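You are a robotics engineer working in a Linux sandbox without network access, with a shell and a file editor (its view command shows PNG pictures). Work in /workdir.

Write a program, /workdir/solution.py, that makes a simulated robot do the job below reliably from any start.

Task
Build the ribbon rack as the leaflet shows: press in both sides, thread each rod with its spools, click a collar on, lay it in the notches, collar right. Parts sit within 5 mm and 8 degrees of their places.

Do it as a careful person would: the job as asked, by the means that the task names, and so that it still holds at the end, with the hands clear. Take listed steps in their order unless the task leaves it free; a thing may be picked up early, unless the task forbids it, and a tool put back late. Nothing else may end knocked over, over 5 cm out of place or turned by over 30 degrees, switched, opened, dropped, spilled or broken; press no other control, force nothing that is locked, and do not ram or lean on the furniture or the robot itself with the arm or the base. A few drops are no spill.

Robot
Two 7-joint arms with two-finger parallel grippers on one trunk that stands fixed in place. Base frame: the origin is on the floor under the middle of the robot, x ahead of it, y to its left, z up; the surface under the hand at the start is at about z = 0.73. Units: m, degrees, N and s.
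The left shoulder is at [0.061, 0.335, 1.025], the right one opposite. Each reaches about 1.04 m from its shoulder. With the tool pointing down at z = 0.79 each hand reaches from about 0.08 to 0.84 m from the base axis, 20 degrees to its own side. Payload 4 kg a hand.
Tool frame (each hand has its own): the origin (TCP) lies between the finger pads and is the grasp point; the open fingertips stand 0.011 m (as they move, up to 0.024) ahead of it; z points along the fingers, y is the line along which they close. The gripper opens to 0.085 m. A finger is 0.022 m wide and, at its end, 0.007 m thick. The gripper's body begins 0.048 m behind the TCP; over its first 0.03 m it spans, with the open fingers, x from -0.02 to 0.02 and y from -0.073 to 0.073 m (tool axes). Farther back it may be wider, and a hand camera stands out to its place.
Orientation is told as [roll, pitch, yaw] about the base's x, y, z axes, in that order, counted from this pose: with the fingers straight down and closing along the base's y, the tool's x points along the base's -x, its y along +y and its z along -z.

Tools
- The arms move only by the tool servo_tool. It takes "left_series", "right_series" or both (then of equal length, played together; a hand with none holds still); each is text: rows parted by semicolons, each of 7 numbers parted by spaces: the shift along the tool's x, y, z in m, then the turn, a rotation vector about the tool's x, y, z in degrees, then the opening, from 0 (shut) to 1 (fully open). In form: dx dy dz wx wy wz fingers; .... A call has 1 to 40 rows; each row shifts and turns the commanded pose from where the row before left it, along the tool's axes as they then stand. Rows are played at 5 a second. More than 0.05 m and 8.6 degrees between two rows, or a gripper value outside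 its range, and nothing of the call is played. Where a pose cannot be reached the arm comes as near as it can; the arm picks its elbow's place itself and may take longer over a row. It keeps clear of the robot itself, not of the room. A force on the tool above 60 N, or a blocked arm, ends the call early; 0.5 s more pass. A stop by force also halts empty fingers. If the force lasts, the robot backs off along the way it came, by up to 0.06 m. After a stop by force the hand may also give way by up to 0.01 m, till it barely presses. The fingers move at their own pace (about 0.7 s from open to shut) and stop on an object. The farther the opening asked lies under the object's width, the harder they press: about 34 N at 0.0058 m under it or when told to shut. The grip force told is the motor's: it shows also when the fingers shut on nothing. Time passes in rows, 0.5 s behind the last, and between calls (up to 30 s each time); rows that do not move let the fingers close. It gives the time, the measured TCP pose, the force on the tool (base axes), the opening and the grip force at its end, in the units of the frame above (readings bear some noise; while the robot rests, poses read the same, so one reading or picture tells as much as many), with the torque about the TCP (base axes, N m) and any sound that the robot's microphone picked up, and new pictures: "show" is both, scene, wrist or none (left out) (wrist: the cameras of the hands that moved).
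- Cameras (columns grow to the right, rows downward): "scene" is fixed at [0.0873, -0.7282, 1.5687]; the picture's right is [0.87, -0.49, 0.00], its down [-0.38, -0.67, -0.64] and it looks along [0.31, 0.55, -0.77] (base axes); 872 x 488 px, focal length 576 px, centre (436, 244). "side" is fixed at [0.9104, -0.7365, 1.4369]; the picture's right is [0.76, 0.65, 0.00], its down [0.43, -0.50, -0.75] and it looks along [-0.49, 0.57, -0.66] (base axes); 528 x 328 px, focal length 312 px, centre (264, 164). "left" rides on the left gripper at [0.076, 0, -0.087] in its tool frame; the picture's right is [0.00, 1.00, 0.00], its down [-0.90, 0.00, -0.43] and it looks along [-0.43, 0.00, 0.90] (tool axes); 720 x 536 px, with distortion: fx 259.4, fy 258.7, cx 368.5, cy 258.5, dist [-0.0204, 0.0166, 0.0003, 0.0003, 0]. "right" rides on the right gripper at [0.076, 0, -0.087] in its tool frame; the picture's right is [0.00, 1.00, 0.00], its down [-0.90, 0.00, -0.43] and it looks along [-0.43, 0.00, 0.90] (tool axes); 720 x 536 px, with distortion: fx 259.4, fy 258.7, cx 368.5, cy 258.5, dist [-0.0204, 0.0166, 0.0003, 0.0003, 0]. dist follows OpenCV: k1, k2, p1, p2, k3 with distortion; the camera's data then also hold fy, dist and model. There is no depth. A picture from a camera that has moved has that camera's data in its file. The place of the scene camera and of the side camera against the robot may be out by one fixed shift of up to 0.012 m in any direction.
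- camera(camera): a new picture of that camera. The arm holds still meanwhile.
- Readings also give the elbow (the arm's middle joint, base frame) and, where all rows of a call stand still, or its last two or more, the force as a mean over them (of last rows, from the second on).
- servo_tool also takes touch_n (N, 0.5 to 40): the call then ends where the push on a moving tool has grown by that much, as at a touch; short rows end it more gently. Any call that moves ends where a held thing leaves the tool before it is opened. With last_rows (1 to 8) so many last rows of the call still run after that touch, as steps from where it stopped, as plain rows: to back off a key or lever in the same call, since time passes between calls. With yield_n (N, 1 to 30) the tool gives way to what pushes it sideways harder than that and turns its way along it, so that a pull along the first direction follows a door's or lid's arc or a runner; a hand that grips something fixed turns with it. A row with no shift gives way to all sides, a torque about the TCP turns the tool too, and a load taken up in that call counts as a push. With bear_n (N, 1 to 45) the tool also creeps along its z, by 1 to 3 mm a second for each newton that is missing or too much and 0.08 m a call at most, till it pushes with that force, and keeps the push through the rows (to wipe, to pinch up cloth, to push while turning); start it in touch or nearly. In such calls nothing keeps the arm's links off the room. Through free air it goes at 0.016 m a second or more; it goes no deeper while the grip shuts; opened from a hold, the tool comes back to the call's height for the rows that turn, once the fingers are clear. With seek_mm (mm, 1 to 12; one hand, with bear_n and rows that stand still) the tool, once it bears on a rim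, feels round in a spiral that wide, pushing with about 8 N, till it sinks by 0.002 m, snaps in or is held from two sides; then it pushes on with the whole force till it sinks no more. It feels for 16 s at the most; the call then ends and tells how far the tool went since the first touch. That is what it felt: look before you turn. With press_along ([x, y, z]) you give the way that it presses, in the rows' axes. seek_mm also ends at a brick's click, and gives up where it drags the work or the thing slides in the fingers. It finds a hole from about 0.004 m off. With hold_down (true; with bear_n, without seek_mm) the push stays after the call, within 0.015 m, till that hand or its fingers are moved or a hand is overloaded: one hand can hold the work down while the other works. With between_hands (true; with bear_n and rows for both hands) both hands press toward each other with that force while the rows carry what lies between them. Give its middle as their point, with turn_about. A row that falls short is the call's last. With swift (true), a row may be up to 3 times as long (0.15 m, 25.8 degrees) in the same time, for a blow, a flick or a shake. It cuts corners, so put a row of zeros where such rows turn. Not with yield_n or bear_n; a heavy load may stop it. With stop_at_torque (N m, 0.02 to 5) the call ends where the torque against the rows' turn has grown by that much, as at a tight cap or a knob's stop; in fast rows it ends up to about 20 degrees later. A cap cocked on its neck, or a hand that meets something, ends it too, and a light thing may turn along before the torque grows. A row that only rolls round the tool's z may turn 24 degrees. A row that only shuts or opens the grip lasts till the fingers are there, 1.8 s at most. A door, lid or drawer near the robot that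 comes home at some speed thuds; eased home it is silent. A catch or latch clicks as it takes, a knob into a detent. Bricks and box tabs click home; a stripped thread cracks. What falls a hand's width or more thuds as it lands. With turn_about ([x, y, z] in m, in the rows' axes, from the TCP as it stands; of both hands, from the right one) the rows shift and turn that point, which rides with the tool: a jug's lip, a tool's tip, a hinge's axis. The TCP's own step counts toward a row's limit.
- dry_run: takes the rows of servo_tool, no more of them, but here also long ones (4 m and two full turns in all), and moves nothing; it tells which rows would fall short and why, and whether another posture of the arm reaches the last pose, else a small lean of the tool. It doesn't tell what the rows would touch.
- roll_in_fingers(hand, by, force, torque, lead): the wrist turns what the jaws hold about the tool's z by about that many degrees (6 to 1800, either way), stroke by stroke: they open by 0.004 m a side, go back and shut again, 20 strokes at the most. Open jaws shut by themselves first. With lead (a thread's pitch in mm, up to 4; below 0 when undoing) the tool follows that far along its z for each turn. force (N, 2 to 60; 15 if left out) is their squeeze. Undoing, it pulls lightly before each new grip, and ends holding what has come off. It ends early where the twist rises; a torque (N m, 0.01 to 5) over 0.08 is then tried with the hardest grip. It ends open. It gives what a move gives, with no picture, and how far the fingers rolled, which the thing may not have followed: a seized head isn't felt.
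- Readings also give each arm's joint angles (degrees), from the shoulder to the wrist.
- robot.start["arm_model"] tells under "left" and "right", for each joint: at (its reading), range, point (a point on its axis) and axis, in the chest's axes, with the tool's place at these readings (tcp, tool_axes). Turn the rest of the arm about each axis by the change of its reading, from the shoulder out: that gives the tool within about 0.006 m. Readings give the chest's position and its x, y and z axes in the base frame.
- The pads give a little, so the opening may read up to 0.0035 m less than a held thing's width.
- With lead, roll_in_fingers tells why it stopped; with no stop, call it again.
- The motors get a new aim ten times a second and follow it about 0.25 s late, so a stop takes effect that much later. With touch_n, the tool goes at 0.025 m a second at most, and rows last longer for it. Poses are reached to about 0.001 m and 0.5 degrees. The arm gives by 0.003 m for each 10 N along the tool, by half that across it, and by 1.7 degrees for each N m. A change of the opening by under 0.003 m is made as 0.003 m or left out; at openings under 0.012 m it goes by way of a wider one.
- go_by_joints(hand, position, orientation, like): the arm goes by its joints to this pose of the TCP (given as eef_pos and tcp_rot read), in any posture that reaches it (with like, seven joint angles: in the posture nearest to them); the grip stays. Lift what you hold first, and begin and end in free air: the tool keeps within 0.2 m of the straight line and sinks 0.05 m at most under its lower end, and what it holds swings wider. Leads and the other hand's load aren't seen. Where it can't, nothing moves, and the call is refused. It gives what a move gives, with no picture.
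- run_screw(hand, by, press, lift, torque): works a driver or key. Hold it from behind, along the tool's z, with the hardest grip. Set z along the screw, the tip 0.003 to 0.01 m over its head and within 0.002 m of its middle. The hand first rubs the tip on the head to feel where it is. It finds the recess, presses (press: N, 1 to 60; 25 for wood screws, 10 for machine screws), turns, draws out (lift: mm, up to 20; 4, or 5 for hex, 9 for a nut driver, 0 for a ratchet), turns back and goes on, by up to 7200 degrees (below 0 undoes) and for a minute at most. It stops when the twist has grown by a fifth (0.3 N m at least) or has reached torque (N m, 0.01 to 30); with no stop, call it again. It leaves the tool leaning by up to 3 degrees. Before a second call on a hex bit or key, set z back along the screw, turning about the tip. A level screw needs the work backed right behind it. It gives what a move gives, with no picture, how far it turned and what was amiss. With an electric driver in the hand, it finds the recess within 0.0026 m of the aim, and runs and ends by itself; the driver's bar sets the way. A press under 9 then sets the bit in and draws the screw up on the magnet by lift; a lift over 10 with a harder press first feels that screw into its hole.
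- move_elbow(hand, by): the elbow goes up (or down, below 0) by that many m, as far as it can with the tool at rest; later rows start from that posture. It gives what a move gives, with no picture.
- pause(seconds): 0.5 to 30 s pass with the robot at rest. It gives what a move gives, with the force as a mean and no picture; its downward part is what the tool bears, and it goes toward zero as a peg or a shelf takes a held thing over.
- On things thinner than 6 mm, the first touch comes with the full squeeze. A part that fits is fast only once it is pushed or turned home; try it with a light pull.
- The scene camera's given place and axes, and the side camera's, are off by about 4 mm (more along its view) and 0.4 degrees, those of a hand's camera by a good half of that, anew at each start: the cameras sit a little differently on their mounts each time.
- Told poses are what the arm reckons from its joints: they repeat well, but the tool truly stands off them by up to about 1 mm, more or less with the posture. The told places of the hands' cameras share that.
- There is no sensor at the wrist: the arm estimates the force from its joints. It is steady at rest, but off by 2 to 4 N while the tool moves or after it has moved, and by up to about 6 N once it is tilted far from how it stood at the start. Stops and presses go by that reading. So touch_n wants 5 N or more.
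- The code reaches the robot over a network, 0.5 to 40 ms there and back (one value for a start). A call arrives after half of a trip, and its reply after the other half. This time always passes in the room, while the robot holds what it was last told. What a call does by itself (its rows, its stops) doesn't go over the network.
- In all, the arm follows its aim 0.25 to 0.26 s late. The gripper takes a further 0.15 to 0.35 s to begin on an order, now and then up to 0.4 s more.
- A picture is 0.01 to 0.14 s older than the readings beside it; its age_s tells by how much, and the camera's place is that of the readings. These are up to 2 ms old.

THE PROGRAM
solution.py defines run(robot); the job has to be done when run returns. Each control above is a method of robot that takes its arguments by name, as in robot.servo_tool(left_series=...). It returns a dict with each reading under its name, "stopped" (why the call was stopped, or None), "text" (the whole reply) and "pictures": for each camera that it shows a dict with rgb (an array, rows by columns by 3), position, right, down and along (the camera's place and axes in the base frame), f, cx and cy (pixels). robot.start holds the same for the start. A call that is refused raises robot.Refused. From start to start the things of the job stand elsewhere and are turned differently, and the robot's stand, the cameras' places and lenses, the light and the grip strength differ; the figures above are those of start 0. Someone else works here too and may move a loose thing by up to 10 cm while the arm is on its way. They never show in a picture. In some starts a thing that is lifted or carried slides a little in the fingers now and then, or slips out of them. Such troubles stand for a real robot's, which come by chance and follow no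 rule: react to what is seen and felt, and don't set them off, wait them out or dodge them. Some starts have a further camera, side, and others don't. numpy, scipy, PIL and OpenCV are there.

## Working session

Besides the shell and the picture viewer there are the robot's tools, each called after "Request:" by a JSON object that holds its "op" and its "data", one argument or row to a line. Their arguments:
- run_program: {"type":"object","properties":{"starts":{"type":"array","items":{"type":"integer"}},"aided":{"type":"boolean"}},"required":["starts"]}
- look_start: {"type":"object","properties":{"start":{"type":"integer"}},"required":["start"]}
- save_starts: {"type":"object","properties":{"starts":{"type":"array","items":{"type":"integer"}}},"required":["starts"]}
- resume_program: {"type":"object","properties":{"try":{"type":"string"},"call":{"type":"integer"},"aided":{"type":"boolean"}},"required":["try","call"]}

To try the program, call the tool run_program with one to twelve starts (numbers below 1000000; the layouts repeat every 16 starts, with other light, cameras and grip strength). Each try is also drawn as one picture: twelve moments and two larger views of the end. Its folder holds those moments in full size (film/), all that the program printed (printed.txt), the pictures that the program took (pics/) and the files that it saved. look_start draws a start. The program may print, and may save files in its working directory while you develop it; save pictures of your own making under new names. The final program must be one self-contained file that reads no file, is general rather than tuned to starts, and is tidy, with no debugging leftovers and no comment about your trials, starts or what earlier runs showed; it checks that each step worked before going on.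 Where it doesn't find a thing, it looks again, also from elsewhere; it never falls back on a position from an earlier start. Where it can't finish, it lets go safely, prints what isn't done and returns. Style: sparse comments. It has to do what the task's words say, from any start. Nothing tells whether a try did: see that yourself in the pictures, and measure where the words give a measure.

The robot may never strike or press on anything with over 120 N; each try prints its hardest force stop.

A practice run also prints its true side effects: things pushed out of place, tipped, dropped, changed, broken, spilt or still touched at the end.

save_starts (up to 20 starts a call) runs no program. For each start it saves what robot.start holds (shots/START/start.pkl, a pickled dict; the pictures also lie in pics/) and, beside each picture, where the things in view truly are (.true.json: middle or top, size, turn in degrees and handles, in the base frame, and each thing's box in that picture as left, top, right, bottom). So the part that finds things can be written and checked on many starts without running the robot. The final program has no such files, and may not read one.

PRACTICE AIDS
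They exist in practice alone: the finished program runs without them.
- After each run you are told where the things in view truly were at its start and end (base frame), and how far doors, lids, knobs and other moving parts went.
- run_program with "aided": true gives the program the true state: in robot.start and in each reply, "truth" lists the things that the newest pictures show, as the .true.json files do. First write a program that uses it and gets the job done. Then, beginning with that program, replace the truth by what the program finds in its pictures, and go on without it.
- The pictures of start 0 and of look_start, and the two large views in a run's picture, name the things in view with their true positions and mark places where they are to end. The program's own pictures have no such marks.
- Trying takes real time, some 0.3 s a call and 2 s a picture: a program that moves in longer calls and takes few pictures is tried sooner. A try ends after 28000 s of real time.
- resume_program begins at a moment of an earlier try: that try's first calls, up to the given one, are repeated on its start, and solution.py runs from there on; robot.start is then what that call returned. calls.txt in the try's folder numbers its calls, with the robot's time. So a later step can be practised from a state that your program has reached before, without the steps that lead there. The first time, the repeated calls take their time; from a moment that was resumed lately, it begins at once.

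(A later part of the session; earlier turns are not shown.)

```bash
cd /workdir && cat src/40_scene.py; ls runs/036_start102 | head -20; cat dev/debug.py
```

```text
# ---------------------------------------------------------------- what lies where

HUES = {"blue": (0.37, 0.54, 1), "gold": (1, 0.88, 0.45), "green": (0.55, 1, 0.87), "pink": (1, 0.71, 0.92),
        "red": (1, 0.38, 0.45), "white": (0.83, 0.89, 1)}

# In the kit's frame, whose origin is under the middle of the base.
MAT = mm(-210, -500, 0), mm(260, 500, 170)
TABLE = box((-200, 900), (-1200, 1200), (-60, 0))
BRINKS = [box((-400, -185), (-900, 900), (-100, 0)), box((-400, 400), (455, 900), (-100, 0)),
          box((-400, 400), (-900, -455), (-100, 0))]
CLUTTER = [box((-200, 300), (485, 900), (0, 50)), box((320, 900), (-300, 900), (0, 260))]


def name_colour(rgb):
    """From a colour given relative to the mat's."""
    name = min(HUES, key=lambda hue: norm(rgb / rgb.max() - HUES[hue]))
    if name == "white" and rgb.max() < 1:
        return "black" if rgb.max() < 0.75 else None
    return name if norm(rgb / rgb.max() - HUES[name]) < 0.22 else None


def is_at(rod, pose, within):
    return bool(rod.pose) and norm(rod.pose.p - pose.p) < within and angle(rod.pose.axis, pose.axis) < 5


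class Scene:
    def __init__(self):
        self.kit = self.leaflet = None
        self.base, self.blocks, self.rails = Base(), [], []
        self.sides, self.rods = [Side() for _ in range(2)], [Rod() for _ in range(3)]
        self.rings = [Collar() for _ in range(3)]
        self.rows = []

    @property
    def holders(self):
        return self.blocks + self.rails

    @property
    def movable(self):
        return [self.base] + self.sides + self.rods + self.rings

    @property
    def parts(self):
        return self.holders + [part for part in self.movable if part.pose]

    @property
    def missing(self):
        return [part for part in self.movable if not part.pose]

    def solids(self, *but):
        return [solid for part in self.parts if part not in but for solid in part.solids]

    def obstacles(self, *but):
        return self.solids(*but) + self.leaflet.solids + [solid.at(self.kit) for solid in CLUTTER]

    def surroundings(self, *but):
        return self.obstacles(*but) + [TABLE.at(self.kit)]

    def block_of(self, rod):
        return next((block for block in self.blocks if is_at(rod, block.seat, 9 * MM)), None)

    def free_holders(self, part):
        """The blocks or rails in which the part could stand."""
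        others = self.solids(part, *self.holders)
        return [holder for holder in {Rod: self.blocks, Side: self.rails}.get(type(part), [])
                if clearance([holder.seat.advanced(0.02)], part.beads, others)[0] > 2 * MM]

    def is_on_base(self, part):
        return self.base.solids[0].distance(part.centre * [1, 1, 0] + self.base.centre * UP) < 10 * MM

    def is_pinned(self, part):
        return clearance([part.pose.shifted(8 * MM * UP)], part.beads, self.solids(part))[0] < -2 * MM

    def is_laid(self, rod):
        return rod.fastened and bool(self.base.pose) and is_at(rod, self.base.notches(rod.row), 5 * MM)

    def anchor(self, shots):
        """Finds the base, and by it the mat with its blocks and leaflet."""
        score, pose = Chart(shots, (0.25, -0.45), (0.95, 0.35)).candidates(self.base, 0.738, 0, 1)[0]
        if score < 0.42:
            raise Trouble("the base is not in sight")
        self.base.pose = pose
        adjust([Guess(self.base, 5, (0.2, 0.2, 2))], shots, [], 6 * MM)
        self.lay_out()

    def lay_out(self):
        ahead = unit(self.base.pose.R[:, 0] * [1, 1, 0])
        self.kit = Pose(self.base.pose.p - Base.HEIGHT * MM * UP, swing(AHEAD, ahead))
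        self.blocks = [Block(self.kit @ Pose(mm(x, 135, Block.HEIGHT))) for x in (-106, -6, 94)]
        self.rails = [Rails(self.kit @ Pose(mm(3.75, y, Rails.HEIGHT))) for y in (-125, -175)]
        self.leaflet = Leaflet(self.kit @ Pose(mm(155, 0, 0), about(LEFT, -60) @ about(UP, -90)))

    def guess(self, part, shots):
        """How far a part at rest may move in a fit; one picture tells little of heights and tilts."""
        rise = 2 if len(shots) > 1 else 0.5
        if len(shots) == 1 and (isinstance(part, Block) or isinstance(part, Rod) and self.block_of(part)):
            return Guess(part, 1.2, (0.05, 0.05, 1))
        askew = isinstance(part, Ring) and 4 < angle(part.pose.axis, UP) % 90 < 86
        askew |= isinstance(part, Side) and angle(part.pose.axis, UP) > 2
        if askew or isinstance(part, Rod):
            return Guess(part, (3, 3, 2 * rise), 4 * rise)
        return Guess(part, (3, 3, 0.3 if isinstance(part, Block) else rise), (0.05, 0.05, 2))

    def calibrate(self, shots, arms, slide=0.0):
        """Fits the cameras' mounts and all that is found to one another."""
        guesses = [self.guess(part, shots) for part in self.parts]
        for shot in map(copy.copy, shots):
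            shot.mount = HERE
            guesses.append(Guess(Pads(shot.tool), 0.2, 2, shots=[shot]))
        adjust(guesses, shots, self.parts, slide, (4, 3, 2, 1.5), arms + shots)

    def register(self, shot):
        """Trims the shot's mount to the known parts, if it shows enough of them."""
        fixed = [Guess(part, 0.01, 0.01) for part in self.parts]
        support, count = adjust(fixed, [shot], self.parts, 0, (4, 3, 2), [shot])
        if support @ count < 0.5 * count.sum() + 20:
            shot.mount = HERE

    def balanced(self, shot):
        """The picture's colours relative to the mat's."""
        if shot.balanced is None:
            patches = grid(np.arange(-180, 150, 10), np.r_[-420:-200:10, 100:420:10], [0]).reshape(-1, 3)
            colours, seen = shot.colours(self.kit @ (patches * MM))
            shot.balanced = shot.image / (np.median(colours[seen], axis=0) if seen.sum() > 20 else np.float32(150))
        return shot.balanced

    def colour_at(self, pose, patch, shots):
        """The colour of a patch, given as points and normals in that frame."""
        points, normals, colours = pose @ patch[0], patch[1] @ pose.R.T, []
        for shot in shots:
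            seen = shot.sees(points, self.solids()) & (angle(shot.pose.p - points, normals) < 68)
            colours += list(sample(self.balanced(shot), shot.project(points))[seen])
        return name_colour(np.median(colours, axis=0)) if len(colours) > 3 else None

    def read_leaflet(self, shot):
        """The rows' colours, back row first and each from flange to collar."""
        page = self.leaflet.pose
        slides = grid(np.arange(-12, 13), np.arange(-12, 13), [0]).reshape(-1, 3) * MM @ page.R.T
        score, slide = best_shift(self.leaflet, [shot], [], slides)
        cell = grid([-1.5, 0, 1.5], [-5, 0, 5], [0]).reshape(-1, 3) * MM
        rows = [[self.colour_at(page.shifted(slide), (cell + mm(x, y, 0), UP), [shot]) for x in Leaflet.CELLS]
                for y in Leaflet.ROWS]
        if score < 0.3 or any(colour not in HUES for row in rows for colour in row):
            raise Trouble("the leaflet cannot be read")
        self.rows = [row + [Collar.colour] for row in rows]
        self.rings += [Spool(colour) for row in rows for colour in row]

    def fit(self, part, shots, slide=0.0):
        """Refines the part's pose if the pictures bear it out. Returns how well they do; None if it is out of view."""
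        before, guess = part.pose, self.guess(part, shots)
        support, count = (a[0] for a in adjust([guess], shots, self.parts, slide))
        if support < part.sure or count < 25:
            part.pose = before
        return support if count >= 25 else None

    def shows_colours(self, part, shots):
        if isinstance(part, Ring):
            return self.colour_at(part.pose, part.skin(), shots) == part.colour
        return self.miscoloured(part, shots) < 2

    def miscoloured(self, part, shots):
        """How many of the spools on a rod show a colour that is not theirs."""
        spools = enumerate(part.rings[:4]) if isinstance(part, Rod) else []
        return sum(self.colour_at(part.ring_pose(i, spool), spool.girth(), shots) not in (spool.colour, None)
                   for i, spool in spools)

    def overlaps(self, part, pose, depth=5 * MM):
        solids = self.solids(part, *self.holders) + self.leaflet.solids + [TABLE.at(self.kit.advanced(-3 * MM))]
        return clearance([pose], part.beads, solids)[0] < -depth

    def review(self, shots):
        """Forgets the places of the parts that the pictures show to be gone."""
        for shot in shots:
            self.register(shot)
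        for part in self.movable:
            support = self.fit(part, shots, 4 * MM) if part.pose else None
            if isinstance(part, Rod) and part.pose and part.rings and not part.fastened:
                self.recount(part, shots)
                support = self.fit(part, shots)
            if support is not None and support < part.sure:
                part.lose()

    def recount(self, rod, shots):
        """Takes from the top of a rod's list the rings that are not on it."""
        rings, fits = rod.rings, [(0, len(rod.rings), rod.pose)]
        for count in range(len(rings), -1, -1):
            rod.rings, rod.pose = rings[:count], max(fits)[2]
            support = self.fit(rod, shots) or 0
            if support >= rod.sure:
                fits.append((support + 0.04 * count, count, rod.pose))
        _, count, rod.pose = max(fits)
        rod.rings = rings[:count]
        self.rings += rings[count:]

    def search(self, shots):
        """Looks for the missing parts all over the mat."""
        corners = self.kit @ grid(*np.transpose(MAT)).reshape(-1, 3)
        chart = Chart(shots, corners.min(0), corners.max(0))
        self.search_rests(chart, (Base, Side, Spool))
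        self.search_rests(chart, [Side], 0, Base.HEIGHT * MM)
        self.search_sides(shots)
        self.search_bare_rods(shots)
        for rod in self.rods:
            if rod.rings and not rod.pose:
                self.search_loaded_rod(rod, shots)
        for attitude, floor in ((0, 0), (1, 0), (2, 0), (0, Base.HEIGHT), (2, Base.HEIGHT), (1, Base.HEIGHT)):
            self.search_rests(chart, (Spool, Collar), attitude, floor * MM)
        for ring in self.rings:
            if not ring.pose:
                self.search_by_colour(ring, [ring.colour], shots)

    def search_rests(self, chart, kinds, attitude=0, floor=0.0):
        for kind in kinds:
            wanted = [part for part in self.missing if type(part) is kind]
            if not wanted:
                continue
            places = chart.candidates(wanted[0], self.kit.p[2] + floor, attitude, 22 if issubclass(kind, Ring) else 4)
            for (score, pose), part in itertools.product(places, wanted):
                if score > 0.25 and not part.pose:
                    part.pose = pose
                    if not self.shows_colours(part, chart.shots) or self.overlaps(part, pose):
                        part.pose = None
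                    elif (self.fit(part, chart.shots, 3 * MM) or 0) < part.sure:
                        part.pose = None

    def likeness(self, shot, colour):
        """How much each pixel looks like bare wood, a collar, or ribbon of that colour."""
        rgb = np.maximum(self.balanced(shot), 0.05)
        brightness = rgb.max(2)
        hue = rgb / brightness[..., None]
        if colour == "wood":
            red, green, blue = np.log(rgb).transpose(2, 0, 1)
            warm, ruddy = red - blue, red - green
            margins = ((warm + 0.22 * np.clip(red, -0.2, 0.7) - 0.09) / 0.07, (0.12 + 0.3 * warm - ruddy) / 0.05,
                       (ruddy + 0.07) / 0.04)
        elif colour == "black":
            margins = (0.72 - brightness) / 0.15, (hue[..., 2] - 0.8) / 0.1, (hue.min(2) - 0.55) / 0.1
        else:
            off = {name: norm(hue - HUES[name]) for name in HUES}
            margins = ((0.3 - off[colour]) / 0.1, off[colour] == np.min(list(off.values()), axis=0),
                       (brightness - (1.1 if colour == "white" else 0.25)) / 0.1)
        return np.float32(np.prod(np.clip(margins, 0, 1), axis=0))

    def cloud(self, shots, colours, sights):
        """Points that show these colours in the pictures that have them in sight, and belong to no known part."""
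        points = self.kit @ grid(*(np.arange(a + 3 * MM, b, 4 * MM) for a, b in zip(*MAT))).reshape(-1, 3)
        hits, views = np.zeros((2, len(points)))
        for shot, sight in zip(shots, sights):
            likeness = np.max([self.likeness(shot, colour) for colour in colours], axis=0)
            hit, seen = shot.read(np.dstack([likeness, sight]), points)
            hits, views = hits + seen * hit[:, 0], views + seen
            points, hits, views = (a[views - hits < 1.5] for a in (points, hits, views))
        points = points[(views > 1 + ("wood" in colours)) & (hits > 0.78 * views)]
        for solid in self.surroundings():
            points = points[solid.distance(points) > 2 * MM]
        return points[self.leaflet.solids[0].distance(points) > 12 * MM]

    def silhouette(self, part, shots):
        """For a wooden part, leaving out of account the wood that is known."""
        wood = [solid for other in self.holders + self.sides + self.rods for solid in other.solids]
        wood += self.base.solids[len(Base.BOARD):]
        return Silhouette(part, shots, self.likeness, [shot.sight(self.parts, wood) for shot in shots])

    def slim_things(self, shot):
        """The picture's sight, without the broad stretches of wood."""
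        wood = self.likeness(shot, "wood") > 0.1
        broad = cv2.dilate(np.float32(cv2.blur(np.float32(wood), (71, 71)) > 0.72), np.ones((51, 51)))
        return shot.sight(self.parts) * (1 - broad * wood)

    def search_sides(self, shots):
        """Finds sides however they lie or lean."""
        for side in self.sides:
            if not side.pose:
                silhouette = self.silhouette(side, shots)
                cloud = self.cloud(shots, ["wood"], silhouette.sights)
                poses = silhouette.scatter(cloud[norm(cloud - self.kit.p) < 0.36], self.surroundings())
                poses = silhouette.fits(poses)[:3]
                flips = [Pose(Side.CENTRE) @ spun(axis, 180) @ Pose(-Side.CENTRE) for axis in np.eye(3)]
                poses += [pose @ flip for pose in poses for flip in flips]
                self.settle(side, silhouette.fits(poses)[:5], shots)

    def search_bare_rods(self, shots):
        wanted = [rod for rod in self.rods if not rod.pose and not rod.rings]
        if not wanted:
            return
        poses = [block.seat for block in self.blocks]
        for middle, axis in stretches(self.cloud(shots, ["wood"], map(self.slim_things, shots)), 16):
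            poses += [Pose(middle, swing(UP, way * axis)) @ Pose(-Rod.CENTRE) for way in (1, -1)]
        for _ in range(len(wanted) + 1):
            poses = self.silhouette(wanted[0], shots).fits(poses)
            if any(self.settle(wanted[0], [pose], shots) for pose in poses[:10]):
                wanted.pop(0)
            if not wanted:
                return

    def search_loaded_rod(self, rod, shots):
        """Without its collar clicked on, it may have shed some of its rings."""
        rings, usual = list(rod.rings), [block.seat for block in self.blocks]
        usual += [self.base.notches(row) for row in range(3) if self.base.pose]
        while rod.rings and not self.settle(rod, usual, shots):
            self.search_by_colour(rod, {ring.colour for ring in rod.rings} - {"white", "black"} or {"white"}, shots)
            if rod.pose or rod.fastened:
                break
            rod.rings.pop()
        self.search_bare_rods(shots)
        rod.rings = rings
        if rod.pose and not rod.fastened:
            self.recount(rod, shots)

    def search_by_colour(self, part, colours, shots):
        """Finds a ring or a loaded rod wherever and however it lies."""
        silhouette = Silhouette(part, shots, self.likeness, [shot.sight(self.parts) for shot in shots])
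        poses = silhouette.scatter(self.cloud(shots, colours, silhouette.sights), self.surroundings())
        poses = silhouette.fits(poses, 0.4 if isinstance(part, Rod) else 0.55)
        self.settle(part, [pose for pose in poses if not self.overlaps(part, pose, 10 * MM)][:6], shots)

    def settle(self, part, poses, shots):
        """Gives the part the best pose near one of these, if the pictures bear one out."""
        fits = [(part.sure, None)]
        for pose, reach in itertools.product(poses, (0, 22) if isinstance(part, Rod) else [0]):
            part.pose = pose
            adjust([Guess(part, 4, 4)], shots, self.parts, 0, (5, 3))
            slides = np.arange(-reach, reach + 1)[:, None] * MM * part.pose.axis
            part.pose = part.pose.shifted(best_shift(part, shots, self.parts, slides)[1])
            support = self.fit(part, shots) or 0
            if support >= part.sure and not self.overlaps(part, part.pose) and self.shows_colours(part, shots):
                fits.append((support, part.pose))
        part.pose = max(fits, key=lambda fit: fit[0])[1]
        return part.pose
calls.txt
film
film.png
log.txt
pics
printed.txt
s000.pkl
s001.pkl
s002.pkl
s003.pkl
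s004.pkl
s005.pkl
s006.pkl
s007.pkl
s008.pkl
s009.pkl
s010.pkl
s011.pkl
s012.pkl
s013.pkl


# ---- development logging
import pickle, time, traceback, copy
np.set_printoptions(precision=1, suppress=True, linewidth=200)
_LOG = open("log.txt", "w")
_B = [None]
_N = [0]
def _now():
    return max(a.reading["time_s"] for a in _B[0].arms.values()) if _B[0] else 0
def LOG(*a):
    print("%6.1f" % _now(), *a, file=_LOG, flush=True)
def _kit(p):
    return (_B[0].scene.kit.local(p) * 1e3) if _B[0].scene.kit else p * 1e3
def _att(t):
    back = -t.axis
    return "az%d tilt%d cam%+.1f" % (np.degrees(np.arctan2(back[1], back[0])) % 360, angle(back, UP), t.R[2, 0])
def _wrap(cls, name):
    def deco(f):
        old = getattr(cls, name)
        setattr(cls, name, lambda self, *a, **k: f(old, self, *a, **k))
    return deco
@_wrap(Hands, "__init__")
def _(old, self, robot):
    old(self, robot); _B[0] = self
    pickle.dump({k: (v if k != "pictures" else {n: {a: b for a, b in p.items() if a != "rgb"} for n, p in v.items()}) for k, v in robot.start.items()}, open("start.pkl", "wb"))
@_wrap(Hands, "shoot")
def _(old, self, arm):
    p = self.robot.camera(camera=arm.name)["pictures"][arm.name]
    s = Shot(p, arm); s.n = _N[0]; _N[0] += 1; arm.bias += arm.pose.twist_to(s.tool)
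    pickle.dump(dict(hand=arm.name, pic=p, read={k: v for k, v in arm.reading.items() if k not in ("pictures", "truth")},
                     state=pickle.dumps(_plain((self.scene, arm.held, arm.hold, arm.mount, arm.width)))), open("s%03d.pkl" % s.n, "wb"))
    LOG("  shot", s.n, arm.name, "bias", arm.bias[:3] * 1e3, "j", arm.joints.round())
    return s
def _plain(x, memo=None):
    memo = {} if memo is None else memo
    if isinstance(x, (list, tuple)): return [_plain(v, memo) for v in x]
    if isinstance(x, dict): return {k: _plain(v, memo) for k, v in x.items()}
    if isinstance(x, (Part, Pose, Scene)):
        if id(x) not in memo:
            memo[id(x)] = d = {"__class__": type(x).__name__}
            d.update({k: _plain(v, memo) for k, v in vars(x).items()})
        return memo[id(x)]
    return x
@_wrap(Arm, "note")
def _(old, self, r):
    out = old(self, r)
    h = [t for t in r["text"].splitlines() if t.startswith("heard")]
    _LAST.append("%s F%s g%.1f" % (_kit(self.pose.p), self.force, self.gap * 1e3))
    if out or h or _VERBOSE[0]: LOG("    ", self.name, _kit(self.pose.p), "F", self.force, "gap %.1f" % (self.gap * 1e3), out or "", *h)
    return out
_VERBOSE = [0]
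_REV = [0]
@_wrap(Scene, "review")
def _(old, self, shots):
    k = len(_ADJ); known = [p for p in self.movable if p.pose]; old(self, shots); LOG("  review", *_ADJ[k:], "lost", *[p for p in known if not p.pose])
@_wrap(Arm, "swing_to")
def _(old, self, t):
    LOG("  SWING", self.name, self.joints.round(), self.postures([t])[0].round()); r = old(self, t)
    if r: LOG("  swing:", r[:400])
    return r
@_wrap(Arm, "reaches")
def _(old, self, path):
    robot = self.robot
    class P:
        def dry_run(_, **k):
            r = robot.dry_run(**k)
            if "would fall short" in r["text"]: LOG("  dry:", r["text"][:600].replace("\n", " | "), "of", len(list(k.values())[0].split(";")))
            return r
    self.robot = P()
    try: return old(self, path)
    finally: self.robot = robot
@_wrap(Scene, "fit")
def _(old, self, part, shots, *a, **k):
    p0 = part.centre; r = old(self, part, shots, *a, **k)
    if len(shots) < 2 or _REV[0]: LOG("  fit", part, _ADJ[-1], "moved", (part.centre - p0) * 1e3, "tilt %.1f" % angle(part.pose.axis, UP))
    return r
@_wrap(Hands, "measure")
def _(old, self, arm, target):
    h0 = arm.hold
    try: return old(self, arm, target)
    finally:
        if arm.held:
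            c = h0.local(PADS.p); d = h0.twist_to(arm.hold)
            LOG("  measure", _att(arm.pose), "hold", (arm.hold @ c - PADS.p) * 1e3, np.degrees(d[3:]), "gap %.1f" % (arm.gap * 1e3), "supports", *_ADJ[-7:])
_ADJ = []
_adjust = adjust
def adjust(*a, **k):
    r = _adjust(*a, **k); _ADJ.append("%d/%d" % (r[0][0] * 100, r[1][0])); return r
@_wrap(Hands, "take")
def _(old, self, p):
    if p.arm: LOG("  TAKE", p.part, _kit(p.part.centre), "%.2f" % p.cost, p.arm.name, _att(p.tool), "in part", p.part.pose.local(p.tool.p) * 1e3, "open %d" % (p.opening * 1e3))
    try: return old(self, p)
    except Trouble:
        if p.arm: LOG("  take failed:", _LAST[-6:])
        raise
_LAST = []
@_wrap(Scene, "search")
def _(old, self, shots):
    before = self.missing; old(self, shots)
    if len(before) < 10: LOG("  search", *["%s %s" % (p, p.pose and (_kit(p.centre), p.pose.axis.round(2))) for p in before])
    else: LOG("  search missing", *self.missing, "| rods", *[(_kit(p.pose.p), _kit(p.tip)) for p in self.rods if p.pose])
for _name in ("lower", "press"):
    @_wrap(Hands, _name)
    def _(old, self, arm, *a, _name=_name, **k):
        _VERBOSE[0] = 1
        try: r = old(self, arm, *a, **k)
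        finally: _VERBOSE[0] = 0
        LOG("  " + _name, r); return r
for _name in [n for n, f in vars(Builder).items() if callable(f) and n not in ("__init__", "step", "left_to_do", "work", "backlog", "listen")] + ["put_away"]:
    @_wrap(Builder, _name)
    def _(old, self, *a, _name=_name, **k):
        LOG(_name.upper(), *[x if not isinstance(x, list) else len(x) for x in a])
        try: return old(self, *a, **k)
        except (Trouble, self.robot.Refused) as e: LOG("TROUBLE", _name, e); _TR.append("%d:%s" % (_now(), e)); raise
_TR = []
@_wrap(Builder, "step")
def _(old, self):
    try: return old(self)
    except Trouble: raise
    except Exception as e: LOG("BUG", traceback.format_exc()); _TR.append("BUG %r" % e); raise
_run = run
def run(robot):
    try: _run(robot)
    except Exception: LOG(traceback.format_exc()); print(traceback.format_exc()[-400:])
    print("OK" if _B[0].checked else "FAIL", _TR)
    LOG("END", [str(p) for p in _B[0].scene.missing], "cpu %.0f" % time.process_time())
```

```bash
cd /workdir && awk '$1>=40 && $1<=400' runs/036_start102/log.txt | cut -c1-230 | grep -v "  shot" | head -150
```

```text
  42.4   search missing | rods (array([101.4, 118.9,  23.8]), array([101.6, -26.1,  24.1])) (array([-94.3, 174.8,  19.9]), array([ 49.6, 184.2,   4.6])) (array([ -5.4, 134.1,   4.4]), array([ -5.1, 134.9, 149.4]))
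  42.4 STAND 2
  42.4   TAKE rod [-22.3 180.9  11.6] 2.14 left az45 tilt35 cam-0.4 in part [-16.6   6.7  48.5] open 19
  71.1   fit rod 84/108 moved [ 0.7 -1.5 -0.1] tilt 96.8
  85.8   fit block 58/13 moved [0. 0. 0.] tilt 0.0
  85.8   measure az62 tilt70 cam+0.9 hold [-0.4  0.  -0.4] [-0.   1.4 -0.1] gap 11.2 supports 12/64 19/10 18/51 0/0 17/10 0/0 58/13
  88.5      left [-97.1 151.1  75.9] F [ 4.5  0.1 -2.5] gap 11.2 
  90.6      left [-96.9 151.2  64.1] F [ 4.2  0.3 -2.1] gap 11.2 
  92.3      left [-96.8 151.5  53.3] F [ 2.2 -1.4 -1.8] gap 11.2 
  92.3   lower None
  95.5   fit rod 76/91 moved [ 0.1 -0.1  0.3] tilt 0.0
  95.5 STAND 1
  95.5   TAKE rod [102.   47.5  22.9] 2.17 left az196 tilt18 cam+0.1 in part [-9.3  7.5 23. ] open 50
 116.5   fit rod 82/118 moved [ 0.8 -1.4  0.8] tilt 89.9
 130.1   measure az169 tilt14 cam+0.2 hold [ 0.2 -0.   5.3] [ 0.  -4.8 -0.2] gap 33.7 supports 36/94 36/103 23/72 27/100 26/79 41/100 28/85
 133.1   measure az197 tilt16 cam+0.3 hold [-0.7 -0.   1. ] [ 0.  -1.1 -0.1] gap 33.7 supports 44/89 45/85 44/85 35/101 31/101 40/100 14/70
 136.3      left [153.8 388.4  39.2] F [ 0.1 -1.6  4.3] gap 33.7 
 138.0      left [153.4 388.6  33.7] F [-1.  -0.4  1.7] gap 33.7 
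 139.1      left [153.5 388.8  33.7] F [-1.  -0.4  1.3] gap 33.7 
 139.1   lower None
 142.3   fit rod 51/108 moved [0. 0. 0.] tilt 95.8
 142.3 TROUBLE stand the rod is not where it should be
 142.3 LOOK_AGAIN
 178.8   review 0/0 0/0 0/0 0/0 0/0 0/0 0/0 0/0 92/1056 63/686 67/724 32/566 75/690 75/658 87/413 85/437 80/400 88/612 79/508 82/503 89/572 81/306 6/614 76/260 86/555 80/322 76/407 74/259 68/219 lost rod white spool
 178.8   search rod (array([115.8, 368.7,  24.6]), array([-0.9, -0.5,  0.2])) white spool (array([ 81.2, 364. ,  10. ]), array([-0., -0.,  1.]))
 178.8 STAND 1
 178.8   TAKE rod [115.8 368.7  24.6] 0.98 left az209 tilt25 cam-0.4 in part [ 5.5  3.5 56.6] open 27
 197.9   fit rod 84/116 moved [ 0.2 -1.6  0.6] tilt 80.8
 211.2   fit block 0/0 moved [0. 0. 0.] tilt 0.0
 211.2   measure az117 tilt55 cam+0.8 hold [-0.5  0.1  0.2] [ 0.   0.1 -0. ] gap 10.9 supports 12/52 35/11 13/22 32/11 20/29 8/11 0/0
 213.9      left [ 91.9 142.2  84.1] F [ 1.7 -1.2 -1.5] gap 10.9 
 215.8      left [ 92.  141.5  79.5] F [ 1.5  0.9 -2.3] gap 10.9 stopped in row 7 (left hand): the force on the tool changed by as much as was asked; the commanded pose now lies on the row's line, as far along as the tool got
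 217.3      left [ 92.  141.7 100.6] F [ 0.9 -0.2 -3.2] gap 10.9 
 218.8      left [ 92.  140.6  84.4] F [ 0.3  0.3 -1.1] gap 10.9 
 220.9      left [ 92.2 140.5  73.9] F [ 3.2 -1.7 -3.3] gap 10.9 
 222.6      left [ 92.6 141.   61.8] F [ 1.7 -0.2  0.3] gap 10.9 
 222.6   lower None
 225.8   fit rod 60/93 moved [ 1.1 -0.6  0.7] tilt 0.0
 225.8 PRESS_SIDE left
 225.8   TAKE side [   4.6 -124.1   48.2] 1.94 right az179 tilt7 cam+0.1 in part [21.2  0.  75.9] open 18
 234.9   fit side 70/110 moved [-0.3  0.6 -0.3] tilt 0.0
 246.2 TROUBLE press_side the right arm fell short
 246.2 PRESS_SIDE left
 247.5   fit base 97/102 moved [-0.9  0.9 -0.4] tilt 0.1
 247.5   measure az181 tilt8 cam+0.2 hold [-1.8 -0.5 26.7] [-0.  -1.1 -0. ] gap 10.5 supports 38/63 40/62 26/47 36/56 30/57 26/58 97/102
 249.6   fit base 97/104 moved [ 0.  -0.4 -0.1] tilt 0.1
 249.6   measure az178 tilt8 cam+0.2 hold [ 0.1  0.5 -0.1] [ 0.  -0.3  0.2] gap 9.9 supports 41/62 46/72 31/68 26/68 27/70 28/77 97/104
 252.1      right [ 19.5  61.3 115.6] F [ 4.3 -1.2 10.6] gap 10.9 
 253.6      right [ 19.2  64.3 115. ] F [1.7 0.2 4.2] gap 10.9 stopped in row 5 (right hand): the force on the tool changed by as much as was asked; the commanded pose now lies on the row's line, as far along as the tool got
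 254.9      right [ 19.5  64.  127.1] F [1.4 0.  1. ] gap 10.9 
 256.2      right [ 22.5  63.1 123.9] F [0.7 0.8 2.2] gap 10.9 
 258.3      right [ 22.7  61.6 115.3] F [2.7 1.1 5.5] gap 10.9 
 259.8      right [ 22.4  62.9 115.1] F [ 0.3  0.7 12.1] gap 10.9 
 261.1      right [ 22.   61.8 118.7] F [1.4 1.3 0.1] gap 10.9 
 262.2      right [ 19.4  63.1 119.4] F [1.6 0.9 1.2] gap 10.9 
 264.0      right [ 19.9  63.1 115.6] F [1.6 1.  1.9] gap 10.9 stopped in row 6 (right hand): the force on the tool changed by as much as was asked; the commanded pose now lies on the row's line, as far along as the tool got
 265.3      right [ 19.4  62.8 128.7] F [1.  0.5 1. ] gap 10.9 
 266.6      right [ 21.5  64.2 123.4] F [1.  1.1 1.6] gap 10.9 
 268.6      right [ 22.   64.3 115.9] F [-0.2  0.5  2.8] gap 10.9 stopped in row 7 (right hand): the force on the tool changed by as much as was asked; the commanded pose now lies on the row's line, as far along as the tool got
 269.9      right [ 22.1  64.6 128.3] F [1.2 0.9 1. ] gap 10.9 
 271.2      right [ 20.6  61.  123.7] F [0.9 1.  0.8] gap 10.9 
 273.3      right [ 20.9  61.7 115.8] F [ 0.4 -0.1  3.1] gap 10.9 stopped in row 8 (right hand): the force on the tool changed by as much as was asked; the commanded pose now lies on the row's line, as far along as the tool got
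 274.6      right [ 21.2  61.8 128.6] F [0.2 0.9 1. ] gap 10.9 
 275.9      right [ 23.6  63.2 123.9] F [0.1 0.7 2.1] gap 10.9 
 278.0      right [ 23.6  62.6 115.6] F [-0.7  1.3  7.1] gap 10.9 
 279.4      right [ 23.4  62.9 115.5] F [0.9 1.4 3.6] gap 10.9 stopped in row 5 (right hand): the force on the tool changed by as much as was asked; the commanded pose now lies on the row's line, as far along as the tool got
 280.7      right [ 23.4  63.1 128.7] F [1.4 1.6 1.5] gap 10.9 
 282.0      right [ 18.4  62.8 123.5] F [1.5 0.6 2.2] gap 10.9 
 284.1      right [ 18.5  62.9 115.4] F [0.7 0.7 5.5] gap 10.9 
 285.5      right [ 18.4  63.3 115.4] F [0.7 0.2 3. ] gap 10.9 stopped in row 4 (right hand): the force on the tool changed by as much as was asked; the commanded pose now lies on the row's line, as far along as the tool got
 286.8      right [ 18.6  62.9 128.3] F [0.9 2.3 1.5] gap 10.9 
 288.1      right [ 22.5  64.8 123.5] F [1.3 1.5 2. ] gap 10.9 
 290.2      right [ 22.1  64.5 115.7] F [0.9 1.4 6.2] gap 10.9 
 291.6      right [ 21.8  65.1 115.5] F [1.7 0.7 2.8] gap 10.9 stopped in row 5 (right hand): the force on the tool changed by as much as was asked; the commanded pose now lies on the row's line, as far along as the tool got
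 292.9      right [ 22.6  64.9 128.3] F [1.5 0.3 0. ] gap 10.9 
 294.2      right [ 22.1  61.6 123.5] F [ 1.4 -0.2  0.8] gap 10.9 
 296.2      right [ 22.   61.9 116. ] F [1.5 0.1 2.7] gap 10.9 stopped in row 7 (right hand): the force on the tool changed by as much as was asked; the commanded pose now lies on the row's line, as far along as the tool got
 297.5      right [ 22.1  61.9 128.7] F [ 1.9 -0.1  0.8] gap 10.9 
 298.8      right [ 19.2  64.  123.9] F [0.4 1.2 1.1] gap 10.9 
 300.9      right [ 19.9  65.  115.6] F [-0.2  1.2  5.4] gap 10.9 
 302.4      right [ 19.9  65.5 115.5] F [0.4 1.1 2.5] gap 10.9 stopped in row 5 (right hand): the force on the tool changed by as much as was asked; the commanded pose now lies on the row's line, as far along as the tool got
 303.7      right [ 20.5  65.3 128.4] F [0.6 1.7 0.9] gap 10.9 
 305.0      right [ 19.5  61.8 123.8] F [0.  1.1 1. ] gap 10.9 
 307.1      right [ 19.1  61.5 115.9] F [-0.4  1.8  4.6] gap 10.9 
 308.4      right [ 19.1  61.7 115.9] F [0.  2.1 2.3] gap 10.9 stopped in row 4 (right hand): the force on the tool changed by as much as was asked; the commanded pose now lies on the row's line, as far along as the tool got
 309.7      right [ 19.1  61.2 128.9] F [ 1.1  0.  -0.1] gap 10.9 
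 311.0      right [ 23.9  64.3 123.3] F [ 1.4 -0.2 -0.1] gap 10.9 
 313.1      right [ 23.7  65.2 115.8] F [ 0.  -0.7  4. ] gap 10.9 
 314.4      right [ 23.6  65.7 115.7] F [ 0.8 -1.2  1. ] gap 10.9 stopped in row 4 (right hand): the force on the tool changed by as much as was asked; the commanded pose now lies on the row's line, as far along as the tool got
 315.7      right [ 23.9  65.5 128.3] F [ 1.3  0.1 -0.4] gap 10.9 
 317.1      right [ 23.4  61.2 123.7] F [ 2.3 -0.1  0.1] gap 10.9 
 318.9      right [ 24.3  62.  116. ] F [1.  0.8 2.8] gap 10.9 stopped in row 7 (right hand): the force on the tool changed by as much as was asked; the commanded pose now lies on the row's line, as far along as the tool got
 320.2      right [ 24.3  61.7 128.6] F [0.9 0.9 2.4] gap 10.9 
 321.6      right [ 18.   63.9 124.3] F [-1.1  1.2  1.1] gap 10.9 
 323.7      right [ 18.3  65.2 115.8] F [-2.5 -0.2  5.5] gap 10.9 
 324.9      right [ 18.1  65.6 115.7] F [-0.5  0.4  0.9] gap 10.9 stopped in row 4 (right hand): the force on the tool changed by as much as was asked; the commanded pose now lies on the row's line, as far along as the tool got
 326.2      right [ 18.7  65.  128.3] F [0.3 0.7 0.7] gap 10.9 
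 327.6      right [ 18.2  61.3 124.1] F [-1.   1.3  0.9] gap 10.9 
 329.6      right [ 17.5  62.4 115.7] F [-1.2  0.4  4.8] gap 10.9 
 331.0      right [ 17.3  62.4 115.8] F [-0.9  0.1  1.3] gap 10.9 stopped in row 4 (right hand): the force on the tool changed by as much as was asked; the commanded pose now lies on the row's line, as far along as the tool got
 332.3      right [ 18.1  62.5 128.3] F [ 1.2 -1.2  1.4] gap 10.9 
 333.6      right [ 25.   62.4 123.6] F [ 1.2 -1.2  0.8] gap 10.9 
 335.7      right [ 25.4  63.1 115.8] F [-0.8 -0.7  5.6] gap 10.9 
 337.0      right [ 25.2  63.9 115.8] F [ 0.3 -0.5  1.6] gap 10.9 stopped in row 4 (right hand): the force on the tool changed by as much as was asked; the commanded pose now lies on the row's line, as far along as the tool got
 338.3      right [ 25.4  63.5 128.4] F [ 0.4 -1.4  0. ] gap 10.9 
 339.8      right [ 17.1  62.8 123.6] F [0.2 0.  0.2] gap 10.9 
 341.9      right [ 16.8  62.9 115.6] F [-1.3 -0.4  2.1] gap 10.9 stopped in row 8 (right hand): the force on the tool changed by as much as was asked; the commanded pose now lies on the row's line, as far along as the tool got
 343.2      right [ 16.9  62.7 128.2] F [-1.3  1.6  0.6] gap 10.9 
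 344.7      right [ 24.9  64.3 123.9] F [-1.1  0.3  1. ] gap 10.9 
 346.8      right [ 25.8  65.  116.8] F [-1.9  0.7  5.8] gap 10.5 
 348.1      right [ 26.   65.5 116.8] F [0.1 1.6 2.5] gap 10.5 stopped in row 4 (right hand): the force on the tool changed by as much as was asked; the commanded pose now lies on the row's line, as far along as the tool got
 349.4      right [ 25.6  65.  129. ] F [0.1 1.5 1.6] gap 10.5 
 350.7      right [ 25.8  62.2 124. ] F [ 0.3 -0.2  0.4] gap 10.5 
 352.8      right [ 25.5  61.4 116.7] F [ 1.1 -0.7  5.9] gap 10.5 
 354.3      right [ 25.3  62.2 116.4] F [ 0.7 -0.8  1.8] gap 10.9 stopped in row 5 (right hand): the force on the tool changed by as much as was asked; the commanded pose now lies on the row's line, as far along as the tool got
 355.6      right [ 25.8  62.1 129.4] F [ 2.  -0.8  0.4] gap 10.9 
 357.1      right [ 16.5  64.5 123.1] F [0.4 1.8 1.3] gap 10.9 
 359.2      right [ 17.3  64.1 116.6] F [0.2 1.2 5.3] gap 10.9 
 360.5      right [ 17.2  64.6 116.5] F [-0.1  0.8  2.2] gap 10.9 stopped in row 4 (right hand): the force on the tool changed by as much as was asked; the commanded pose now lies on the row's line, as far along as the tool got
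 361.8      right [ 17.7  64.8 128.8] F [-0.3  1.7  1.8] gap 10.9 
 363.1      right [ 16.7  61.5 124.3] F [0.  2.6 2.2] gap 10.9 
 365.2      right [ 16.7  61.6 116.5] F [-1.9  2.5  6.3] gap 10.9 
 366.6      right [ 16.6  62.3 116.2] F [-0.6  2.6  1.6] gap 10.9 stopped in row 5 (right hand): the force on the tool changed by as much as was asked; the commanded pose now lies on the row's line, as far along as the tool got
 367.9      right [ 16.6  62.3 128.5] F [1.2 1.8 1.3] gap 10.9 
 369.3      right [ 21.2  65.5 124.1] F [ 2.   0.3 -1. ] gap 10.9 
 371.3      right [ 21.3  66.2 116.1] F [ 0.5 -1.9  0.1] gap 10.9 stopped in row 8 (right hand): the force on the tool changed by as much as was asked; the commanded pose now lies on the row's line, as far along as the tool got
 372.6      right [ 21.4  66.1 129.3] F [1.  0.5 0.7] gap 10.9 
 373.9      right [ 21.1  60.  123.7] F [1.  1.2 1.1] gap 10.9 
 376.0      right [ 20.9  61.2 116.1] F [-1.4  0.8  5.3] gap 10.9 
 377.4      right [ 20.9  61.6 116. ] F [-0.2  0.5  1.5] gap 10.9 stopped in row 4 (right hand): the force on the tool changed by as much as was asked; the commanded pose now lies on the row's line, as far along as the tool got
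 378.6      right [ 20.8  62.1 128.6] F [1.4 1.1 0.3] gap 10.9 
 378.6 TROUBLE press_side the side does not go in
 378.6 PUT_AWAY <<run_path>.Arm object at 0x7fde5604c190>
 382.0   fit rails 53/26 moved [0.  0.4 0.1] tilt 0.0
 382.0   measure az180 tilt9 cam+0.2 hold [ 1.  -1.   0.1] [ 0.  -0.3  0. ] gap 10.9 supports 26/65 24/74 17/74 22/77 22/77 17/80 53/26
 384.3      right [  20.6 -123.5  115.9] F [2.  0.  0.9] gap 10.9 
 386.4      right [  21.  -124.2  104.9] F [1.5 1.4 2.2] gap 10.9 
 387.7      right [  20.2 -124.4  102.1] F [1.3 0.  1.9] gap 10.9 
 387.7   lower None
 390.9   fit side 17/118 moved [0. 0. 0.] tilt 0.0
 390.9 LOOK_AGAIN
```

```bash
cd /workdir && grep -n "LAY" runs/036_start108/log.txt; awk '/LAY/{f=1} /THREAD|INSPECT/{f=0} f' runs/036_start108/log.txt | cut -c1-230 | grep -v "  shot" | head -80
```

```text
196: 421.6 LAY rod
287: 617.2 LAY rod
376: 832.8 LAY rod
 421.6 LAY rod
 421.6   TAKE rod [-106.5  137.5   73.7] 1.68 right az269 tilt60 cam-0.9 in part [  0.  -10.4  76. ] open 66
 427.1   fit rod 67/251 moved [ 0.1 -0.2 -0.4] tilt 0.0
 443.3   fit base 79/107 moved [-0.3 -0.2 -0.3] tilt 0.1
 443.3   measure az269 tilt30 cam+0.5 hold [-0.6  0.1 -0.1] [-0.  -0.6  0.1] gap 49.6 supports 18/250 18/236 16/251 23/204 13/270 29/157 79/107
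 447.4      right [ 64.9  -0.6 121.9] F [-0.6 -0.6 -0.7] gap 49.6 
 449.4      right [ 65.4  -0.2 110.1] F [-1.5 -2.1  0.3] gap 49.6 
 451.2      right [64.9 -0.1 99.5] F [-1.6 -1.6 -0.3] gap 49.6 
 451.2   lower None
 454.4   fit rod 58/260 moved [ 0.1  1.1 -1. ] tilt 90.9
 617.2 LAY rod
 617.2   TAKE rod [ -6.9 137.5  73.5] 3.35 left az71 tilt70 cam+0.9 in part [ 3.5 10.7 74.1] open 66
 628.5   fit rod 80/182 moved [ 1.8 -0.4 -0.1] tilt 0.0
 643.0   fit base 66/167 moved [ 0.6 -1.5 -0.1] tilt 0.1
 643.0   measure az204 tilt56 cam-0.2 hold [-0.7  1.   0.3] [0.1 0.1 0.2] gap 49.6 supports 36/70 30/74 26/79 25/62 30/65 16/74 66/167
 647.1      left [ -4.9  -2.1 103.1] F [ 1.9 -4.2  1.1] gap 49.6 
 649.2      left [-5.4 -1.8 92.4] F [ 1.2 -3.8  2. ] gap 49.6 
 651.0      left [-6.1 -2.  80. ] F [ 1.2 -4.9  0.3] gap 49.6 
 651.0   lower None
 654.2   fit rod 65/237 moved [-0.1 -1.1 -1.2] tilt 90.2
 832.8 LAY rod
 832.8   TAKE rod [ 95.4 135.6  75.9] 3.40 left az95 tilt60 cam+0.9 in part [-1.1 10.3 76. ] open 66
 839.1   fit rod 69/228 moved [-0.7  1.1 -1.7] tilt 0.0
 853.6   fit base 71/211 moved [-0.4  0.2  0. ] tilt 0.0
 853.6   measure az216 tilt59 cam-0.3 hold [-1.7  0.9  2.5] [-0.  -0.2 -0. ] gap 49.6 supports 15/132 21/113 29/123 19/128 34/117 16/131 71/211
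 857.5      left [-67.3  -6.1  87.1] F [ 1.3 -5.9  0.3] gap 49.6 
 859.6      left [-67.4  -7.1  75.6] F [ 0.8 -6.2  2.6] gap 49.6 
 861.1      left [-67.2  -6.5  67.1] F [ 2.2 -6.3  1.5] gap 49.6 
 861.1   lower None
 864.3   fit rod 72/229 moved [ 2.4 -1.1 -1.7] tilt 90.0
```

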